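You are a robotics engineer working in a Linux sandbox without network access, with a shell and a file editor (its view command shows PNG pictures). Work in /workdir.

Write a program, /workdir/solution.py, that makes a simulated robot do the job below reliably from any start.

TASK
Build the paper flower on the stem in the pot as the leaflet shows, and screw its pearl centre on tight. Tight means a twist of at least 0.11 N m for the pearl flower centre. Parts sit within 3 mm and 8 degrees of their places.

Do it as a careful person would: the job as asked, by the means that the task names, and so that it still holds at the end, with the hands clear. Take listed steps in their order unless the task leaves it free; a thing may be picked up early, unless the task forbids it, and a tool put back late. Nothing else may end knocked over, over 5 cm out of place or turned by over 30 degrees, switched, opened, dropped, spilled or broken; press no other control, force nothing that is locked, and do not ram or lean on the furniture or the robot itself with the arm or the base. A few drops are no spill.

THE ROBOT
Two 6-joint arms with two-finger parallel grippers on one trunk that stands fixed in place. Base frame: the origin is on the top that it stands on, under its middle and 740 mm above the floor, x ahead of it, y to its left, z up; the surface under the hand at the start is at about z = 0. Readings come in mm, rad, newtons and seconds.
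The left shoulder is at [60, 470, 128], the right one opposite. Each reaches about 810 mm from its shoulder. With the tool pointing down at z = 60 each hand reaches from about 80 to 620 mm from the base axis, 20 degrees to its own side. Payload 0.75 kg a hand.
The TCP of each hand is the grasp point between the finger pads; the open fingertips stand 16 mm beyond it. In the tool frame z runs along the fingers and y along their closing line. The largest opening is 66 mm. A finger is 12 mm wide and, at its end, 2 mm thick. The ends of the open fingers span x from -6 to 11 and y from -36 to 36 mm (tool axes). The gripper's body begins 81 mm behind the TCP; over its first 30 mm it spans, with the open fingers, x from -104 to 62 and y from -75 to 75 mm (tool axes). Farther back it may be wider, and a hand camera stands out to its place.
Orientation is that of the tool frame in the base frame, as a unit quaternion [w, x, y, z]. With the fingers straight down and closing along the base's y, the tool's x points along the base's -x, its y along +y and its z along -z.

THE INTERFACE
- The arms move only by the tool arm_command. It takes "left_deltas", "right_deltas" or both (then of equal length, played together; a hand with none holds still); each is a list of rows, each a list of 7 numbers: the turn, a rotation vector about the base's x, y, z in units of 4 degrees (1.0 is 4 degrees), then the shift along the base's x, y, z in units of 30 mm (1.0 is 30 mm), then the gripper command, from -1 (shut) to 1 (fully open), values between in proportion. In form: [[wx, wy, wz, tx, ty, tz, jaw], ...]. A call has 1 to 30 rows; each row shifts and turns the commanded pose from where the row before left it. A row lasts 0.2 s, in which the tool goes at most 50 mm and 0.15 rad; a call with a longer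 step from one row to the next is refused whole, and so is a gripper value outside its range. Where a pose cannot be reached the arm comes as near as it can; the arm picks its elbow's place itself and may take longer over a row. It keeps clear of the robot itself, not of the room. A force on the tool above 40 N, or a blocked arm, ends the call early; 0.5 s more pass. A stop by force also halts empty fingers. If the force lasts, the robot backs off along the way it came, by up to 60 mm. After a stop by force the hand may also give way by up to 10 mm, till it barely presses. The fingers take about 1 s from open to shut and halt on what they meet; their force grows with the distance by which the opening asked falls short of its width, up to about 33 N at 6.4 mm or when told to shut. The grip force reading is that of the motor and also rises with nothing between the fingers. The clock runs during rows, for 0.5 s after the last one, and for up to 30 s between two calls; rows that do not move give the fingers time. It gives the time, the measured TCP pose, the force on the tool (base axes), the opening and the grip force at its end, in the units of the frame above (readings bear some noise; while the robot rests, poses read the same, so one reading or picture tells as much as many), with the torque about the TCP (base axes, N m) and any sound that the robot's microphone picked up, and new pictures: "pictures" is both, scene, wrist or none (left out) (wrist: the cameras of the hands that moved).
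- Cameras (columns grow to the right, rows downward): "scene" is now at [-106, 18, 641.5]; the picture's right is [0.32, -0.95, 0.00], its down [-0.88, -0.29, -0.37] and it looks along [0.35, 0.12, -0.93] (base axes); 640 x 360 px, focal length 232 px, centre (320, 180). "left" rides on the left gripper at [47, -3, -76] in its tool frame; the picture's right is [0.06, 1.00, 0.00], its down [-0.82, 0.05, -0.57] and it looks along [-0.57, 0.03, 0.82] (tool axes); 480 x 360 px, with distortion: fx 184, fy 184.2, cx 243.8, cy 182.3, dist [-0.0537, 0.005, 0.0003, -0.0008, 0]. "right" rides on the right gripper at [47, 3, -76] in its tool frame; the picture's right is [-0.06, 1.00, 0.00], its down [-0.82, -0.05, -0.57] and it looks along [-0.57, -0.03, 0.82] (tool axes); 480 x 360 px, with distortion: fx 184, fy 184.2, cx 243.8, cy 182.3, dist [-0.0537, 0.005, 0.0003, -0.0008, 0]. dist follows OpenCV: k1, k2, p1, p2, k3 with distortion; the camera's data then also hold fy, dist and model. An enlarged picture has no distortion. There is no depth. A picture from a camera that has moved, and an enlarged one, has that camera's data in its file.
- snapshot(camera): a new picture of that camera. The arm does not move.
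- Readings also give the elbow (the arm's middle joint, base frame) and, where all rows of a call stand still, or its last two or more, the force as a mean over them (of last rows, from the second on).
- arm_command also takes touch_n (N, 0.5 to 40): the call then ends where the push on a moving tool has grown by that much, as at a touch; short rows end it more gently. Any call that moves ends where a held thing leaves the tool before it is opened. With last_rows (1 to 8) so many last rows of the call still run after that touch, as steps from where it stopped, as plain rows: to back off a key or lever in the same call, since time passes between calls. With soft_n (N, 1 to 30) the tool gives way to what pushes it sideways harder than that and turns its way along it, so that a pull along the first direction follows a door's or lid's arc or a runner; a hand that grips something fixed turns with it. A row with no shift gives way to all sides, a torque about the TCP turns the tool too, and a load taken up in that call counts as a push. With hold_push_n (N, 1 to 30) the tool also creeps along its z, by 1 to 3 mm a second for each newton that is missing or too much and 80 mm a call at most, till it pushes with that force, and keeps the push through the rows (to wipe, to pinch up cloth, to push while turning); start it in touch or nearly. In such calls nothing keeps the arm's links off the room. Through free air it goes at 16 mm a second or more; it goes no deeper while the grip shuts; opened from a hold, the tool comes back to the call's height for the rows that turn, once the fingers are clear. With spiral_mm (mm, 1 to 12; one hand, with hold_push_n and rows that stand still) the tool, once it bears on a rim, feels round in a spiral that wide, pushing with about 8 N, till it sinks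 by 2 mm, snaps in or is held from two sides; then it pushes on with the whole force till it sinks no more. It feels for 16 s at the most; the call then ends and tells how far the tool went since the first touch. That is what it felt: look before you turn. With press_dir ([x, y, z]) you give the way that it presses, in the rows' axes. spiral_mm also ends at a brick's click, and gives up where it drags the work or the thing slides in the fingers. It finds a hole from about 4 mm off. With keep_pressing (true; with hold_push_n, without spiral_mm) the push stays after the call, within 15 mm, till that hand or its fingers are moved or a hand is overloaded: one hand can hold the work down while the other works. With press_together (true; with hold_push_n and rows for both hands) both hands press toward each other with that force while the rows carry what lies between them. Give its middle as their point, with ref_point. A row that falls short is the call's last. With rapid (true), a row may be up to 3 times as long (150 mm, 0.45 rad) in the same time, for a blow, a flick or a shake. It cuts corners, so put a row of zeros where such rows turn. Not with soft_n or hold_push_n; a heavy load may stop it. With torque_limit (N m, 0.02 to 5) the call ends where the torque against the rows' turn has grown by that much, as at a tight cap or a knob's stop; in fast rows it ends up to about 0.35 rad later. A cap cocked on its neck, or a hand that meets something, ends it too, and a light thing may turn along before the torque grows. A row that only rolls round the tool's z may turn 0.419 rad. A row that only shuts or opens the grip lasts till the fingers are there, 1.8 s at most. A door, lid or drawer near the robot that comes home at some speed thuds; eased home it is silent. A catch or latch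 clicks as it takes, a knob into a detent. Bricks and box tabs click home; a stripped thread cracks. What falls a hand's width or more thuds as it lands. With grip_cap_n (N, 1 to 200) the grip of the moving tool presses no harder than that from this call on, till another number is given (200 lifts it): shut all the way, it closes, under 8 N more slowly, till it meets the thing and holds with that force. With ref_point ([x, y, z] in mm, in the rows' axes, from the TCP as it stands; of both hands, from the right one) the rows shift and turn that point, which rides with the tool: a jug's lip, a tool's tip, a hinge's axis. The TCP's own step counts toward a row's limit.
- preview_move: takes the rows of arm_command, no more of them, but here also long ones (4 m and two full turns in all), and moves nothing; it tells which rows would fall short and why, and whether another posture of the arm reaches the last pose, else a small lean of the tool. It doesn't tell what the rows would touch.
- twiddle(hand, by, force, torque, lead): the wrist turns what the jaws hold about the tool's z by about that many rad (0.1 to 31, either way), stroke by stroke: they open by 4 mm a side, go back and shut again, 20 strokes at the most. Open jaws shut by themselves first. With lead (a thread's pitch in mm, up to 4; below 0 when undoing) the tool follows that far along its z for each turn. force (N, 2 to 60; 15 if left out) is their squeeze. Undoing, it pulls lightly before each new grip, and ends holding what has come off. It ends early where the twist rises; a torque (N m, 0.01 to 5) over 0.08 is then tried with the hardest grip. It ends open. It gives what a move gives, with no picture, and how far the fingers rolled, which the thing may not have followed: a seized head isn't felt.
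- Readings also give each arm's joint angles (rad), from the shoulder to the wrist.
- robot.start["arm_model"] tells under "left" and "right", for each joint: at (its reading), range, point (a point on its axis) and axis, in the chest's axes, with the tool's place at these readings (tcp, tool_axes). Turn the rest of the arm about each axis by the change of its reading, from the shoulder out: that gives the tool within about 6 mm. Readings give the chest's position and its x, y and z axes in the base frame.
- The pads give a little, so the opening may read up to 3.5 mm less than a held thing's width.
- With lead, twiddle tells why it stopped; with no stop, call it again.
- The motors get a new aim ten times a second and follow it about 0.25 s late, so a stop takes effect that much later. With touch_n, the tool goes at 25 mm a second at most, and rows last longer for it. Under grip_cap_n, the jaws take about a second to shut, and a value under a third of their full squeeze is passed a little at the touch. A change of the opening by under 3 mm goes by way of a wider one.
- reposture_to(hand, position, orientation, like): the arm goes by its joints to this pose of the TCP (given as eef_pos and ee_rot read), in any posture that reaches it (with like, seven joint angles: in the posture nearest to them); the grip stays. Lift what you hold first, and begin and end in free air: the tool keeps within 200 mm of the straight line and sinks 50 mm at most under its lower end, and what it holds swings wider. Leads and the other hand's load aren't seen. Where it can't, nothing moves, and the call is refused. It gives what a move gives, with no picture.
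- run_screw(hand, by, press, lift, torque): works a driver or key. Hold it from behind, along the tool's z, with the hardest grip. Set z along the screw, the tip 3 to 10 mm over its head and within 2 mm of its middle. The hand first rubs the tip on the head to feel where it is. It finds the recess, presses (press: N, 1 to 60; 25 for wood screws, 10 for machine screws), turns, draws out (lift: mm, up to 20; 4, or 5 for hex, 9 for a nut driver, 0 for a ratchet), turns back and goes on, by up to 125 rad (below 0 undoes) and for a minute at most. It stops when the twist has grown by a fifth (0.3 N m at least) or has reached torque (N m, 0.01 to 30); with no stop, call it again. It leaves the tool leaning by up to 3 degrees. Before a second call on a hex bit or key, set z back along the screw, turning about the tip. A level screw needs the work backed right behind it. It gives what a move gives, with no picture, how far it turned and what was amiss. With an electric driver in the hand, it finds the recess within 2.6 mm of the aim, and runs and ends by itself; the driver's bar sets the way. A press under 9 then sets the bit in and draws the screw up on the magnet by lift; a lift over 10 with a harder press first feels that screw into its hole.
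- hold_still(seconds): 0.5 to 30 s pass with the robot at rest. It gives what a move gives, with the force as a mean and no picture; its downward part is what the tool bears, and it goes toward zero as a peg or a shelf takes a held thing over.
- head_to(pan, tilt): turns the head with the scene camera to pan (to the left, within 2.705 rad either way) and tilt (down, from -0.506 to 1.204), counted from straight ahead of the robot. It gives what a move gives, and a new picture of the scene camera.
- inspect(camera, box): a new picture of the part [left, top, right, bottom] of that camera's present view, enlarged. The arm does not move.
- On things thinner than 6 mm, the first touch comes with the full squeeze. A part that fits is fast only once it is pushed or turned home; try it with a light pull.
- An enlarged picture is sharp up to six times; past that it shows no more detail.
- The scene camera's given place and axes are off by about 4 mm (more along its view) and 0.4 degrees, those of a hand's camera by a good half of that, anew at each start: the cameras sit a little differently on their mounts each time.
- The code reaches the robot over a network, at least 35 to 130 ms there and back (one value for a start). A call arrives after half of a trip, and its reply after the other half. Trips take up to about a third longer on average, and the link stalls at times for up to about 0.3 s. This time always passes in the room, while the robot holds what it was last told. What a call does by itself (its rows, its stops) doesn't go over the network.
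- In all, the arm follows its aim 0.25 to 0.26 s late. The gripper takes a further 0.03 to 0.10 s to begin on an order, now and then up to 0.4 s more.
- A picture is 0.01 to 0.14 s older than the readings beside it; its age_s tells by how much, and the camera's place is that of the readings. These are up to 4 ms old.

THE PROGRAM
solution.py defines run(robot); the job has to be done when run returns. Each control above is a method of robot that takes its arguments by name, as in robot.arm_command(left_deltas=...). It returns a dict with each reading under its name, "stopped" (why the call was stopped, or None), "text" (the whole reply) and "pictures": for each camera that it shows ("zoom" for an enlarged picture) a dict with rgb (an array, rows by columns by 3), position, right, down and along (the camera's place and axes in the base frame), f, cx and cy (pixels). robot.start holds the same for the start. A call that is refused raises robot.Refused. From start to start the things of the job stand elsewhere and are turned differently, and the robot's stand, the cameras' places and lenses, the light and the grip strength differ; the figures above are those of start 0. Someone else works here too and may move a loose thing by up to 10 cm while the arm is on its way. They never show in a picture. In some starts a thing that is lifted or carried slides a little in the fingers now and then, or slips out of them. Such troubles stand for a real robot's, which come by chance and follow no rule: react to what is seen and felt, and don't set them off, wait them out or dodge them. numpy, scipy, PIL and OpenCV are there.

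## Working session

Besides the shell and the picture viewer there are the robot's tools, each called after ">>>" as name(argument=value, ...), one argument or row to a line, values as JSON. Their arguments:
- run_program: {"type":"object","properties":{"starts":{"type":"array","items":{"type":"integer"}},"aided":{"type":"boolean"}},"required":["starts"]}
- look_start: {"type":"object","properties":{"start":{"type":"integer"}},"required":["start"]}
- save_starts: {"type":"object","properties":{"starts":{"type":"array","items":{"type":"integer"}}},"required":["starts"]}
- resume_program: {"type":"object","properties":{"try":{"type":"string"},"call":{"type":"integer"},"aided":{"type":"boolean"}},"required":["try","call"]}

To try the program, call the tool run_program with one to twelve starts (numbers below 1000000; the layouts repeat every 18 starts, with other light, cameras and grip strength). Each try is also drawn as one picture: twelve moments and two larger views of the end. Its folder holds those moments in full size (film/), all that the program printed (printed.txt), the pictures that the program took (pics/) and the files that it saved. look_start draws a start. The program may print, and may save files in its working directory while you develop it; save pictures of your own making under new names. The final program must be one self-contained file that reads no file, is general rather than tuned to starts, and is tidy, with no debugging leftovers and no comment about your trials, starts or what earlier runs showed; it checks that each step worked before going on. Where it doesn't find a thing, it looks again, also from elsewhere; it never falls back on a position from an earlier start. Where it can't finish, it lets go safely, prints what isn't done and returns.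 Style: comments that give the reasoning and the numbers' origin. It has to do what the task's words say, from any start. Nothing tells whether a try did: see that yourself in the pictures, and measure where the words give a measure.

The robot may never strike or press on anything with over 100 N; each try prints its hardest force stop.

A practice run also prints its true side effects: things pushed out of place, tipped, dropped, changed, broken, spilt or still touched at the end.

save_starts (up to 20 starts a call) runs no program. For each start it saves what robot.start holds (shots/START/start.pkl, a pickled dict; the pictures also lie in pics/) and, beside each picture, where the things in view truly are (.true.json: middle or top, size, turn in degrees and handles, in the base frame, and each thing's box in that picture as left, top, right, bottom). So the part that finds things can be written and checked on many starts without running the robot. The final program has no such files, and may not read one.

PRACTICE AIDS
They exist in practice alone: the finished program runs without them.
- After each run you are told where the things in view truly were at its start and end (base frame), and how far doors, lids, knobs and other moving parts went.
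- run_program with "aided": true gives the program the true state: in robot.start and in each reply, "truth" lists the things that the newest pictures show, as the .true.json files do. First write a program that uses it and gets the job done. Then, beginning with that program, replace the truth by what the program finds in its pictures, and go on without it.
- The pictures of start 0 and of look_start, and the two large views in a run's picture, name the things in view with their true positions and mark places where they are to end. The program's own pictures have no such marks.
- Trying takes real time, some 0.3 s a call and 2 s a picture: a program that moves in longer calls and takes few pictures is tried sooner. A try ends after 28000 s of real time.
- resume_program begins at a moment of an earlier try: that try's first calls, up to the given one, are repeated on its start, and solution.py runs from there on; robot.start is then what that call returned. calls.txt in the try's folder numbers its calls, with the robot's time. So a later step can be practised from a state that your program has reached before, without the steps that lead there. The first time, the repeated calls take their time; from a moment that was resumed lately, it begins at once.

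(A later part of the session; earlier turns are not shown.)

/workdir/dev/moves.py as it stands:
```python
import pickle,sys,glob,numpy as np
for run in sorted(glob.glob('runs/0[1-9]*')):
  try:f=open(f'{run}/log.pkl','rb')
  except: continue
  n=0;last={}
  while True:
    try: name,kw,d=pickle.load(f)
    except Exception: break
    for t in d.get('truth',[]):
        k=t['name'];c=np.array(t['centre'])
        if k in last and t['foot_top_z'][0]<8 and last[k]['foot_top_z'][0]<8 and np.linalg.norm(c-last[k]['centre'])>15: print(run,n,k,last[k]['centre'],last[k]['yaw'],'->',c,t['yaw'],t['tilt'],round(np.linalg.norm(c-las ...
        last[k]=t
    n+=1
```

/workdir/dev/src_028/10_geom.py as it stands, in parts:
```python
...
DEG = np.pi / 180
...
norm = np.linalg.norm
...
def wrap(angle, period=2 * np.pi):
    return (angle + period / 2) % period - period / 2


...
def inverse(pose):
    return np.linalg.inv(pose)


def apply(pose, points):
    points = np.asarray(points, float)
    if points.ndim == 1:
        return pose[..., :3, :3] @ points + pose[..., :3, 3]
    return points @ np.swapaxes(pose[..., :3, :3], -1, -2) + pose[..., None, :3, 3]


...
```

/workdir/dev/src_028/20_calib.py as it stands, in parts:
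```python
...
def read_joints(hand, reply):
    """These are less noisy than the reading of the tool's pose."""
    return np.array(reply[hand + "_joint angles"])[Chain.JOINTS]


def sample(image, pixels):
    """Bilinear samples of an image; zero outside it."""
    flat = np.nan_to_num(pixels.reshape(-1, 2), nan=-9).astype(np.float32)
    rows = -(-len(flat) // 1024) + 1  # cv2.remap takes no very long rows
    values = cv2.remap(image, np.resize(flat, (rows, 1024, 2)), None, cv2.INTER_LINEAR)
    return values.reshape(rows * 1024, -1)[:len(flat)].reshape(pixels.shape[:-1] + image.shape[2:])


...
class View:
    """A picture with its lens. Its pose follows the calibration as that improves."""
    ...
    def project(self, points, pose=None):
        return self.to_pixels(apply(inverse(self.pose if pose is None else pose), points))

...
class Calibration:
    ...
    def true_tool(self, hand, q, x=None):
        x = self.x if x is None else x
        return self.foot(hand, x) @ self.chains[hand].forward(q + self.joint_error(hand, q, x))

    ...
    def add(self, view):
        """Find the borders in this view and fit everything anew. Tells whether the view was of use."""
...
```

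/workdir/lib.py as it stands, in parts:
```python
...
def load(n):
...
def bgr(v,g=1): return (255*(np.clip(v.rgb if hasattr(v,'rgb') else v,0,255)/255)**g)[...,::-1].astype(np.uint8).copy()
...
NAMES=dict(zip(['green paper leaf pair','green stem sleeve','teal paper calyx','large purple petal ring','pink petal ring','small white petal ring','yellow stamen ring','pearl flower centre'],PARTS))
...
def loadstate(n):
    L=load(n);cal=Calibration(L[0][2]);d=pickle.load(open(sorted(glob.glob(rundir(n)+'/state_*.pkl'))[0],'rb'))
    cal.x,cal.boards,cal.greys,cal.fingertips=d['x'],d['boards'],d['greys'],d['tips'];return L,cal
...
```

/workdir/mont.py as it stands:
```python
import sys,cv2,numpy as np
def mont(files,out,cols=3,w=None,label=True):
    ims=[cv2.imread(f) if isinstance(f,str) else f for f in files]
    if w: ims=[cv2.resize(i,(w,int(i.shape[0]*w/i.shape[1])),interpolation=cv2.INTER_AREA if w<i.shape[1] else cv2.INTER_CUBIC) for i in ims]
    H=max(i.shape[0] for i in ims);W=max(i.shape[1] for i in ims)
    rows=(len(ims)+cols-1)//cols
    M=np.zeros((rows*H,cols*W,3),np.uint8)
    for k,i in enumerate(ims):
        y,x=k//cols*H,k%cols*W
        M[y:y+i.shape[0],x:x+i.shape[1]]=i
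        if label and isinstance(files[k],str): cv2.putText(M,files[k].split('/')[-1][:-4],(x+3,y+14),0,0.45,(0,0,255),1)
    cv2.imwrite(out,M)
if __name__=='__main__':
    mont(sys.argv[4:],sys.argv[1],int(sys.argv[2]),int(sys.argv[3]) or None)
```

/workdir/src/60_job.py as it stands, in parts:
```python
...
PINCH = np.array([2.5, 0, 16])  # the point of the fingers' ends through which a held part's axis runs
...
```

View /workdir/runs/035_start29/film.png

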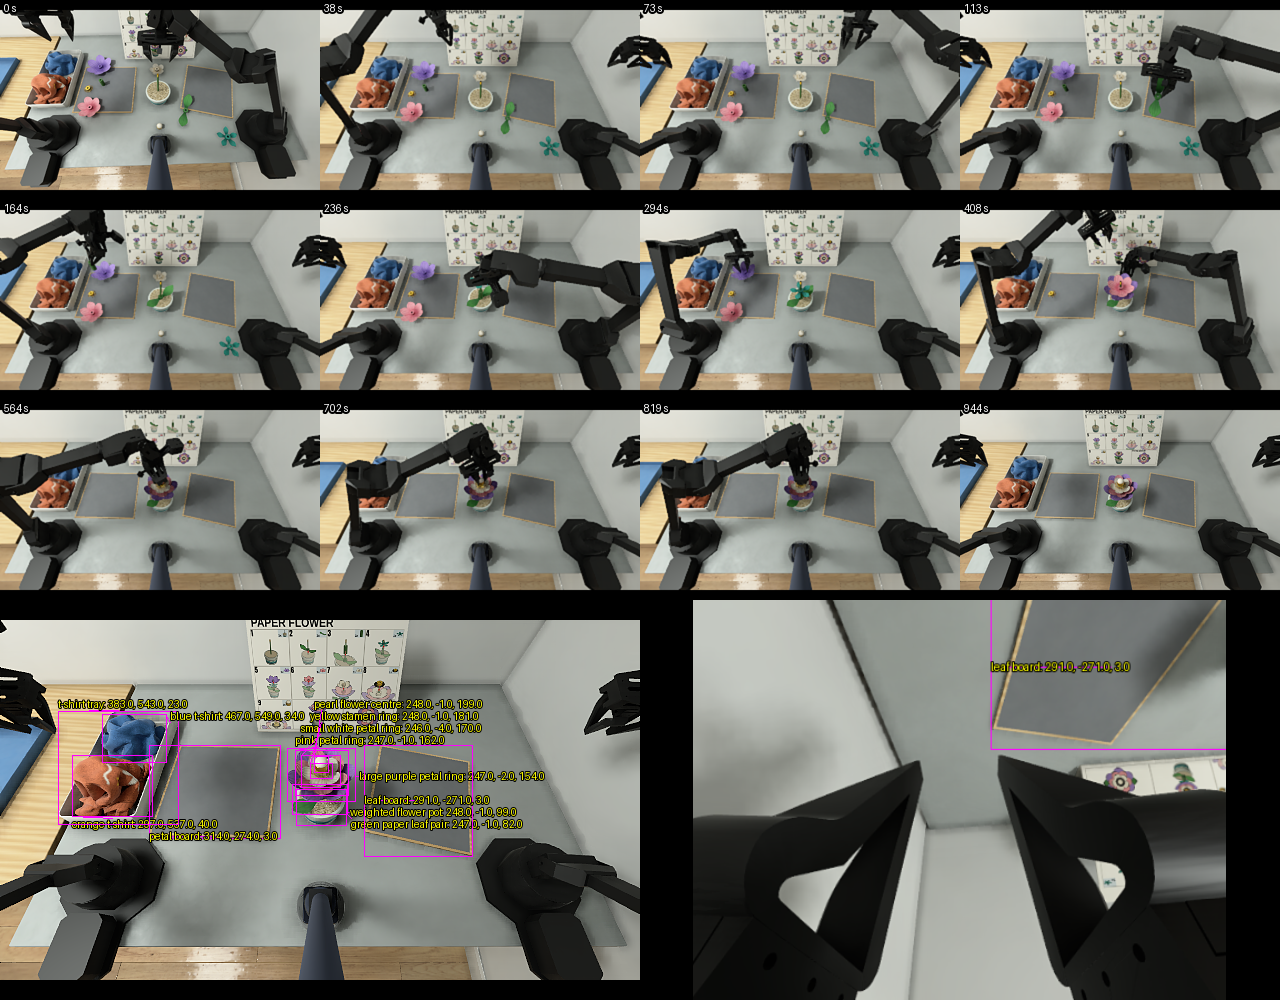

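```bash
cd /workdir && sed -i "s/if k in last and t\['foot/if 'foot_top_z' in t and k in last and t['foot/" dev/moves.py && ./py dev/moves.py; cat > /tmp/a.py <<'EOF'
import sys; sys.path.insert(0,'/workdir')
from lib import *
ims=[]
for n in ('35.29','35.30','35.31','35.33','31.7','31.9','33.8'):
    L,cal=loadstate(n)
    v=View([r for k,_,r in L if k=='head_to'][0]['pictures']['scene'],'scene',cal)
    g=np.stack(np.meshgrid(np.arange(850,-150,-2.),np.arange(-400,-850,-2.),[0],indexing='ij'),-1)[:,:,0]
    im=bgr(sample(v.rgb,v.project(g)))
    im[::6,120]=(0,0,255);im[57,::6]=(0,0,255);ims.append(im)
cv2.imwrite('/tmp/m.png',np.hstack(ims))
EOF
./py /tmp/a.py
```

```text
runs/011_start6 38 weighted flower pot [384.0, 8.0, 99.0] -170.0 -> [442. -18.  99.] -169.0 0 64
runs/029_start2 8 pearl flower centre [169.0, 5.0, 12.0] -75.0 -> [107. -34.  12.] -73.0 0 73
runs/029_start2 246 weighted flower pot [398.0, 8.0, 99.0] 118.0 -> [376.  29. 108.] 118.0 18 32
runs/029_start2 247 weighted flower pot [376.0, 29.0, 108.0] 118.0 -> [344.  65. 103.] -5.0 44 48
runs/029_start2 248 weighted flower pot [344.0, 65.0, 103.0] -5.0 -> [306.  -6.  99.] -11.0 0 81
runs/030_start2 9 pearl flower centre [169.0, 5.0, 12.0] -75.0 -> [107. -34.  12.] -74.0 0 73
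runs/031_start7 188 teal paper calyx [409.0, -249.0, 12.0] 78.0 -> [ 415. -173.   12.] 84.0 0 76
runs/031_start9 255 pink petal ring [154.0, 18.0, 12.0] 121.0 -> [239.  22.  12.] 114.0 0 85
runs/032_start13 102 green stem sleeve [163.0, 143.0, 10.0] -90.0 -> [101. 175.  10.] -131.0 90 70
runs/032_start13 103 green stem sleeve [101.0, 175.0, 10.0] -131.0 -> [ 81. 186.  10.] -136.0 90 23
runs/033_start8 468 pearl flower centre [61.0, -246.0, 13.0] -179.0 -> [  30. -154.   12.] -161.0 0 97
runs/035_start31 273 pink petal ring [208.0, 284.0, 18.0] -111.0 -> [237. 284.  18.] -110.0 0 29
runs/035_start31 274 pink petal ring [237.0, 284.0, 18.0] -110.0 -> [264. 284.  18.] -109.0 0 27
```

View /tmp/m.png

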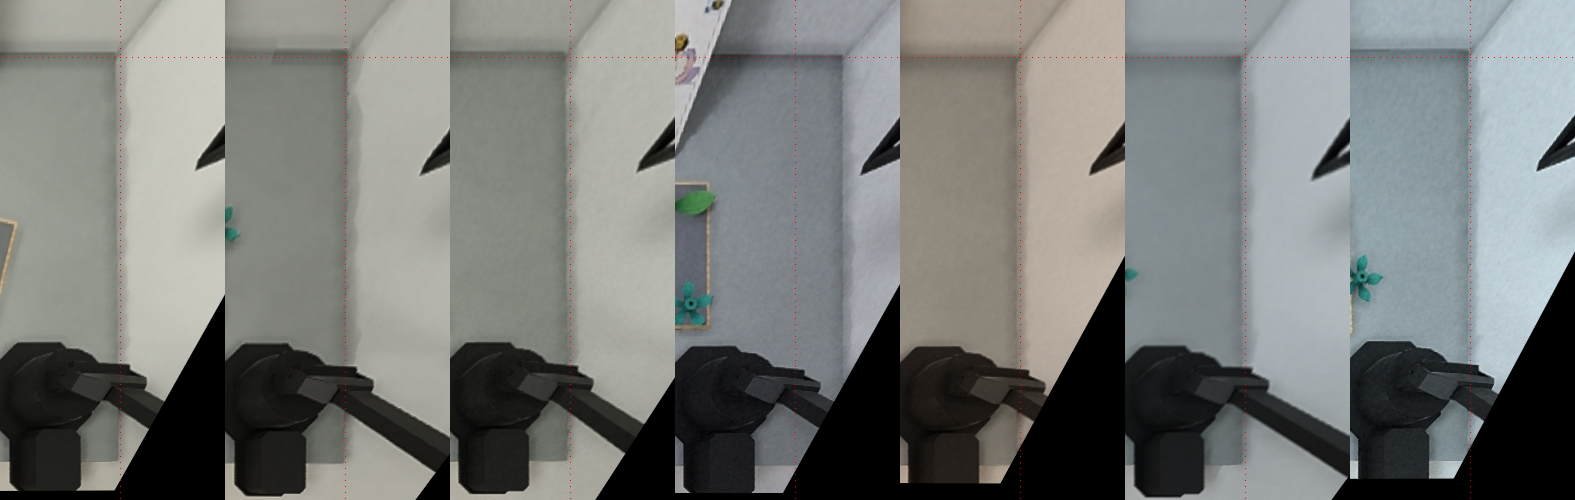

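```bash
cd /workdir && cat > dev/odd.py <<'EOF'
import pickle,glob,re,sys
for d in sorted(glob.glob('runs/'+sys.argv[1]+'*')):
    try: f=open(d+'/log.pkl','rb')
    except: continue
    n=0;seen=set()
    while True:
        try: name,kw,r=pickle.load(f)
        except Exception: break
        if name=='arm_command':
            for l in r['text'].split('\n'):
                if not re.match(r'(left|right)(_| joints allow)|chest|head|clock|stops so|hardest',l):
                    k=re.sub(r'[\d.]+','',l)
                    if k not in seen: seen.add(k);print(d,n,l[:170])
        n+=1
EOF
./py dev/odd.py 03; cat > /tmp/a.py <<'EOF'
import sys; sys.path.insert(0,'/workdir')
from lib import *
for n,a,b in (('35.31',160,200),('35.29',150,185)):
    L=load(n)
    for i in range(a,b):
        for t in L[i][2].get('truth',[]):
            if 'calyx' in t['name']: print(i,L[i][0],t['centre'],t['yaw'],t['tilt'],L[i][2].get('right_gripper_width'))
EOF
./py /tmp/a.py | awk '{k=$3$4$5$6$7; if(k!=p)print; p=k}' | head -60; grep -A14 "choose_grip calyx" runs/035_start{31,29}/trace.txt | cut -c27-200
```

```text
runs/030_start2 570 stopped in row 1 (left hand): the held thing left the tool; the commanded pose is now the measured one
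runs/031_start7 484 the right upper arm leant on something, up to 35 N
runs/033_start13 472 right hand out of reach, approached as far as the arm can: row 2 (row 2: the arm would meet the robot's body; short by 10.0 mm and 0.017 rad)
runs/033_start8 468 stopped in row 14 (right hand): the held thing left the tool; the commanded pose is now the measured one
runs/035_start29 37 the right upper arm leant on something, up to 39 N
runs/035_start29 37 stopped in row 10 (right hand): the arm was blocked (upper arm on something outside); the commanded pose is now the measured one
160 inspect [99.0, -205.0, 6.0] 174.0 0 None
171 arm_command [99.0, -205.0, 6.0] 174.0 1 35.3
172 arm_command [99.0, -206.0, 6.0] 174.0 1 35.3
173 arm_command [99.0, -205.0, 6.0] 174.0 1 35.7
174 arm_command [100.0, -205.0, 6.0] 174.0 1 35.7
175 arm_command [100.0, -205.0, 7.0] 174.0 2 22.8
176 arm_command [100.0, -205.0, 210.0] 175.0 4 22.8
177 arm_command [241.0, -4.0, 234.0] -59.0 4 22.4
180 arm_command [242.0, -5.0, 216.0] -59.0 3 22.4
181 arm_command [242.0, -4.0, 216.0] -59.0 3 22.4
186 arm_command [242.0, -4.0, 216.0] -59.0 4 22.4
187 arm_command [242.0, -3.0, 212.0] -59.0 3 22.4
188 arm_command [243.0, -3.0, 210.0] -59.0 3 22.4
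189 arm_command [243.0, -3.0, 207.0] -59.0 3 22.4
190 arm_command [244.0, -5.0, 204.0] -59.0 3 22.4
191 arm_command [242.0, -3.0, 200.0] -59.0 3 22.4
192 arm_command [243.0, -3.0, 197.0] -59.0 3 22.4
193 arm_command [243.0, -3.0, 196.0] -59.0 3 22.4
194 arm_command [243.0, -4.0, 137.0] -59.0 3 22.4
196 arm_command [243.0, -4.0, 133.0] -58.0 0 35.3
150 inspect [34.0, -316.0, 6.0] -76.0 0 None
154 arm_command [34.0, -315.0, 7.0] -76.0 2 35.5
156 arm_command [34.0, -315.0, 6.0] -75.0 1 35.7
157 arm_command [34.0, -315.0, 6.0] -75.0 0 22.8
158 arm_command [35.0, -313.0, 211.0] -66.0 0 22.5
159 arm_command [249.0, 1.0, 235.0] 94.0 2 22.5
162 arm_command [249.0, 3.0, 212.0] 94.0 0 22.5
163 arm_command [248.0, 3.0, 212.0] 94.0 0 22.5
167 arm_command [249.0, 1.0, 212.0] 94.0 0 22.5
168 arm_command [248.0, 2.0, 213.0] 94.0 0 22.5
171 arm_command [248.0, 2.0, 214.0] 94.0 0 22.5
172 arm_command [249.0, 2.0, 215.0] 94.0 1 22.5
173 arm_command [250.0, 1.0, 213.0] 94.0 1 22.5
174 arm_command [250.0, 1.0, 211.0] 94.0 1 22.5
175 arm_command [249.0, 4.0, 208.0] 94.0 0 22.5
176 arm_command [250.0, 4.0, 207.0] 94.0 0 22.5
177 arm_command [250.0, 1.0, 203.0] 93.0 1 22.5
178 arm_command [249.0, 3.0, 200.0] 93.0 2 22.5
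179 arm_command [250.0, 3.0, 198.0] 93.0 2 22.5
180 arm_command [249.0, 3.0, 197.0] 93.0 2 22.5
181 arm_command [248.0, 2.0, 137.0] 94.0 0 22.5
182 arm_command [248.0, 2.0, 137.0] 93.0 0 22.5
183 arm_command [248.0, 2.0, 133.0] 94.0 0 36.4
:[165 0s] choose_grip calyx right [ 0.3  0.  20.5] lean 26.0 side 0.0 spin -48.0
-[167 0s]   rec right calyx q0.94 [ 104.8 -203.1   -0.9] ax[-0.  -0.7] tilt 0.7 yaw 30.5 o043
-[167 0s]   fit 2 right calyx q0.96 [ 104.8 -203.2   -0.9] ax[-0.2 -0.5] tilt 0.5 yaw 30.5 o044
-[169 269s] glide right to [ 106.6 -194.3   39.5] miss [-0.6 -1.1  0.3] F[1.7, 3.9, -2.0]
-[170 0s]   rec right calyx q0.86 [ 104.8 -203.2   -0. ] ax[ 0.1 -0.3] tilt 0.3 yaw 30.4 o045
-[170 0s]   fit 3 right calyx q0.93 [ 104.8 -203.2   -0.3] ax[-0.1 -0.5] tilt 0.5 yaw 30.5 o046
-[172 272s] glide right to [ 106.6 -194.3   18. ] miss [-1.  -0.3 -0.3] F[-1.1, -3.8, -2.4]
-[172 272s] feed True -1.0,-0.4,-194/0
-[174 274s] settle miss [-0.  -0.1 -0.5]
-[174 274s] feed True -0.0,-0.1,-194/0
-[174 274s] settle miss [-0.  -0.1 -0.5]
-[175 275s] set_opening 0 -> 22.8 21.8N
-[175 275s] grasp [ 0.4  0.  19.9] lean 26.0 side -0.0 spin -48.5 w22.8
-[179 0s] sight_held q0.88 [-0.6 -0.1 19.5] lean 25.0 side -0.1 spin -48.5 o047
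-[181 289s] glide right to [233.5   0.6 224. ] miss [-0.1 -0.7  2.5] F[0.5, 0.5, -0.5]

:[148 0s] choose_grip calyx right [ 0.3  0.  20.5] lean 26.0 side 0.0 spin 24.0
-[150 0s]   rec right calyx q0.95 [  34.1 -310.7   -1.9] ax[1.1 2. ] tilt 2.3 yaw 68.9 o038
-[150 0s]   fit 2 right calyx q0.97 [  34.1 -310.5   -2. ] ax[0.8 1.2] tilt 1.5 yaw 68.8 o039
-[152 208s] glide right to [  41.  -303.6   38.1] miss [ 1.6 -0.2 -0.6] F[-0.4, -0.1, -2.9]
-[153 0s]   rec right calyx q0.87 [  34.  -310.3   -0.9] ax[0.7 0.2] tilt 0.8 yaw 68.7 o040
-[153 0s]   fit 3 right calyx q0.94 [  34.  -310.5   -1.1] ax[0.8 1. ] tilt 1.3 yaw 68.8 o041
-[155 211s] glide right to [  40.8 -303.6   16.9] miss [ 1.9 -0.5 -0.4] F[-0.6, 0.6, 1.0]
-[155 211s] feed True 1.9,-0.6,-195/0
-[156 212s] settle miss [ 0.7 -0.  -0.1]
-[156 212s] feed True 0.7,-0.0,-194/0
-[156 212s] settle miss [ 0.7 -0.  -0.1]
-[157 213s] set_opening 0 -> 22.8 33.1N
-[157 213s] grasp [ 0.7 -0.  20.6] lean 26.4 side 0.4 spin 23.9 w22.8
-[161 0s] sight_held q0.91 [-1.5  0.6 19.6] lean 28.1 side -0.0 spin 23.9 o042
-[163 227s] glide right to [242.2  -4.1 224. ] miss [-1.4  0.5 -1. ] F[-0.3, -5.8, -4.0]
```

```bash
cd /workdir && cat > /tmp/a.py <<'EOF'
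import sys; sys.path.insert(0,'/workdir')
from lib import *
for n in ('35.31','35.29','35.30','33.8','33.13','31.7','31.9'):
    L,cal=loadstate(n);prev={};print(n)
    for i in range(len(L)):
        r=L[i][2]
        if L[i][0]!='arm_command': continue
        h=list(L[i][1])[0].split('_')[0]
        if not 17<r[h+'_gripper_width']<27.5: prev={};continue
        tool=cal.true_tool(h,read_joints(h,r))
        for t in r.get('truth',[]):
            if t['name'] in NAMES and norm(t['centre']-apply(tool,PINCH))<18:
                rel=wrap(t['yaw']*DEG-np.arctan2(tool[1,1],tool[0,1]))/DEG;p=apply(inverse(tool),t['centre'])
                k=t['name']
                if k in prev and (abs(wrap(rel-prev[k][0],360))>3.5 or norm(p-prev[k][1])>3.5) and len(list(L[i][1].values())[0])>6 and t['centre'][2]>205: print('  ',i,k,'%.1f'%wrap(rel-prev[k][0],360),p-prev[k][1],t['tilt'])
                prev[k]=rel,p
EOF
./py /tmp/a.py
```

```text
35.31
   72 green paper leaf pair 2.9 [-4.15 -4.83 -1.91] 2
   137 green stem sleeve 0.7 [ 3.41 -1.34  2.03] 2
   177 teal paper calyx 7.8 [-3.71  1.39 -2.27] 4
   241 large purple petal ring 0.5 [ 3.49 -2.06  1.76] 0
   301 pink petal ring -6.2 [-2.31  3.6  -0.54] 11
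   369 small white petal ring 0.9 [-4.04  5.19 -3.26] 1
   478 pearl flower centre 0.0 [ 3.17 -4.41 -0.35] 0
   502 pearl flower centre 0.6 [-4.21 -0.68  1.03] 0
   523 pearl flower centre -0.9 [-3.52 -1.8  -0.48] 1
35.29
   117 green stem sleeve 0.3 [ 3.63 -0.05  2.76] 1
   158 teal paper calyx 9.2 [-1.4   0.29 -0.94] 0
   320 small white petal ring 9.9 [3.88 0.62 0.24] 48
   321 small white petal ring -10.4 [-1.9   0.35  0.39] 3
   486 pearl flower centre -0.1 [-4.35 -0.17 -1.29] 0
35.30
   119 green stem sleeve -0.0 [-0.45  6.18  1.85] 1
   158 teal paper calyx 0.3 [-4.48 -2.57  0.02] 19
   253 pink petal ring 0.4 [-2.54  3.45 -0.72] 0
   300 small white petal ring -0.3 [-0.35 -3.85 -0.96] 1
   350 yellow stamen ring -0.5 [-1.78  4.97 -1.09] 2
   420 pearl flower centre 0.2 [0.84 4.47 0.63] 5
   446 pearl flower centre 0.1 [ 4.01 -2.24  0.01] 0
   467 pearl flower centre -0.4 [ 1.84 -4.98  0.  ] 0
33.8
   110 green stem sleeve 2.9 [0.95 5.28 0.66] 41
   111 green stem sleeve -2.7 [-2.07 -3.47 -0.07] 1
   158 teal paper calyx 0.4 [-4.18 -3.01 -1.01] 1
   217 large purple petal ring 0.9 [-3.2   6.8  -1.26] 1
   289 pink petal ring -3.0 [ 6.12 -5.89  0.89] 42
   290 pink petal ring 2.1 [-3.92  5.84  1.37] 0
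   425 yellow stamen ring 0.5 [-2.13  7.66 -1.06] 3
   493 pearl flower centre -0.4 [ 4.62 -0.93  0.23] 2
   525 pearl flower centre 0.8 [ 1.19 -3.67 -0.18] 0
   545 pearl flower centre -0.8 [ 2.37 -5.07 -1.25] 0
   552 pearl flower centre 1.0 [ 2.88 -5.37 -2.34] 0
33.13
   73 green paper leaf pair 0.2 [-4.04 -1.56 -4.05] 0
   144 green stem sleeve -0.3 [ 4.56 -0.12  2.63] 1
   191 teal paper calyx 0.6 [-3.89 -2.71 -2.24] 1
   251 large purple petal ring 0.1 [ 5.38 -3.61  2.59] 1
   310 pink petal ring 0.2 [ 4.98 -2.3   2.17] 0
   371 small white petal ring 6.4 [4.22 3.65 0.54] 30
   372 small white petal ring -6.2 [-2.59  1.08 -0.14] 1
31.7
   75 green paper leaf pair 0.7 [-2.52  8.28 -1.06] 1
   121 green stem sleeve -5.1 [-1.39 -1.07  3.02] 95
   151 green stem sleeve -0.3 [15.29  7.95  6.94] 179
   218 teal paper calyx 0.6 [-10.95   9.55  -4.87] 1
   266 large purple petal ring 3.1 [ 9.65 -2.99  5.03] 0
   326 pink petal ring 5.9 [0.55 0.95 0.99] 3
   327 pink petal ring -0.5 [15.8   4.46  6.5 ] 1
   388 small white petal ring 0.3 [-9.89  1.68 -5.59] 1
   442 yellow stamen ring 2.2 [15.88 -1.52  3.98] 18
   485 pearl flower centre -0.3 [-5.36 -4.95  2.05] 1
   514 pearl flower centre 1.8 [-7.48 11.2   1.19] 0
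   539 pearl flower centre -0.4 [-8.43 15.   -0.57] 0
31.9
   81 green paper leaf pair 0.6 [-0.95  3.41 -0.91] 2
   120 green stem sleeve 6.8 [-10.26  -5.79  -1.13] 29
   121 green stem sleeve -6.1 [ 6.21 -1.23  0.53] 2
   160 teal paper calyx -0.8 [-2.3   7.13 -1.8 ] 4
   205 large purple petal ring 0.6 [ -0.97 -10.84  -0.07] 13
   284 pink petal ring 2.4 [-10.11  -2.26  -0.87] 37
   285 pink petal ring -2.2 [ 6.4  -3.4  -1.19] 1
   341 small white petal ring 0.5 [ 2.61  6.83 -0.03] 1
   397 yellow stamen ring 6.6 [-5.45 -9.44 -0.2 ] 29
   398 yellow stamen ring -7.1 [ 4.54 -1.42 -0.3 ] 2
   439 pearl flower centre -2.0 [-4.59 -4.43 -0.64] 0
   468 pearl flower centre 0.1 [-3.2   2.56  0.57] 0
   487 pearl flower centre 0.1 [ 6.52  7.09 -2.63] 0
   494 pearl flower centre 0.7 [ 6.01  4.62 -2.76] 0
   502 pearl flower centre -0.3 [ 6.46  4.74 -3.87] 0
```

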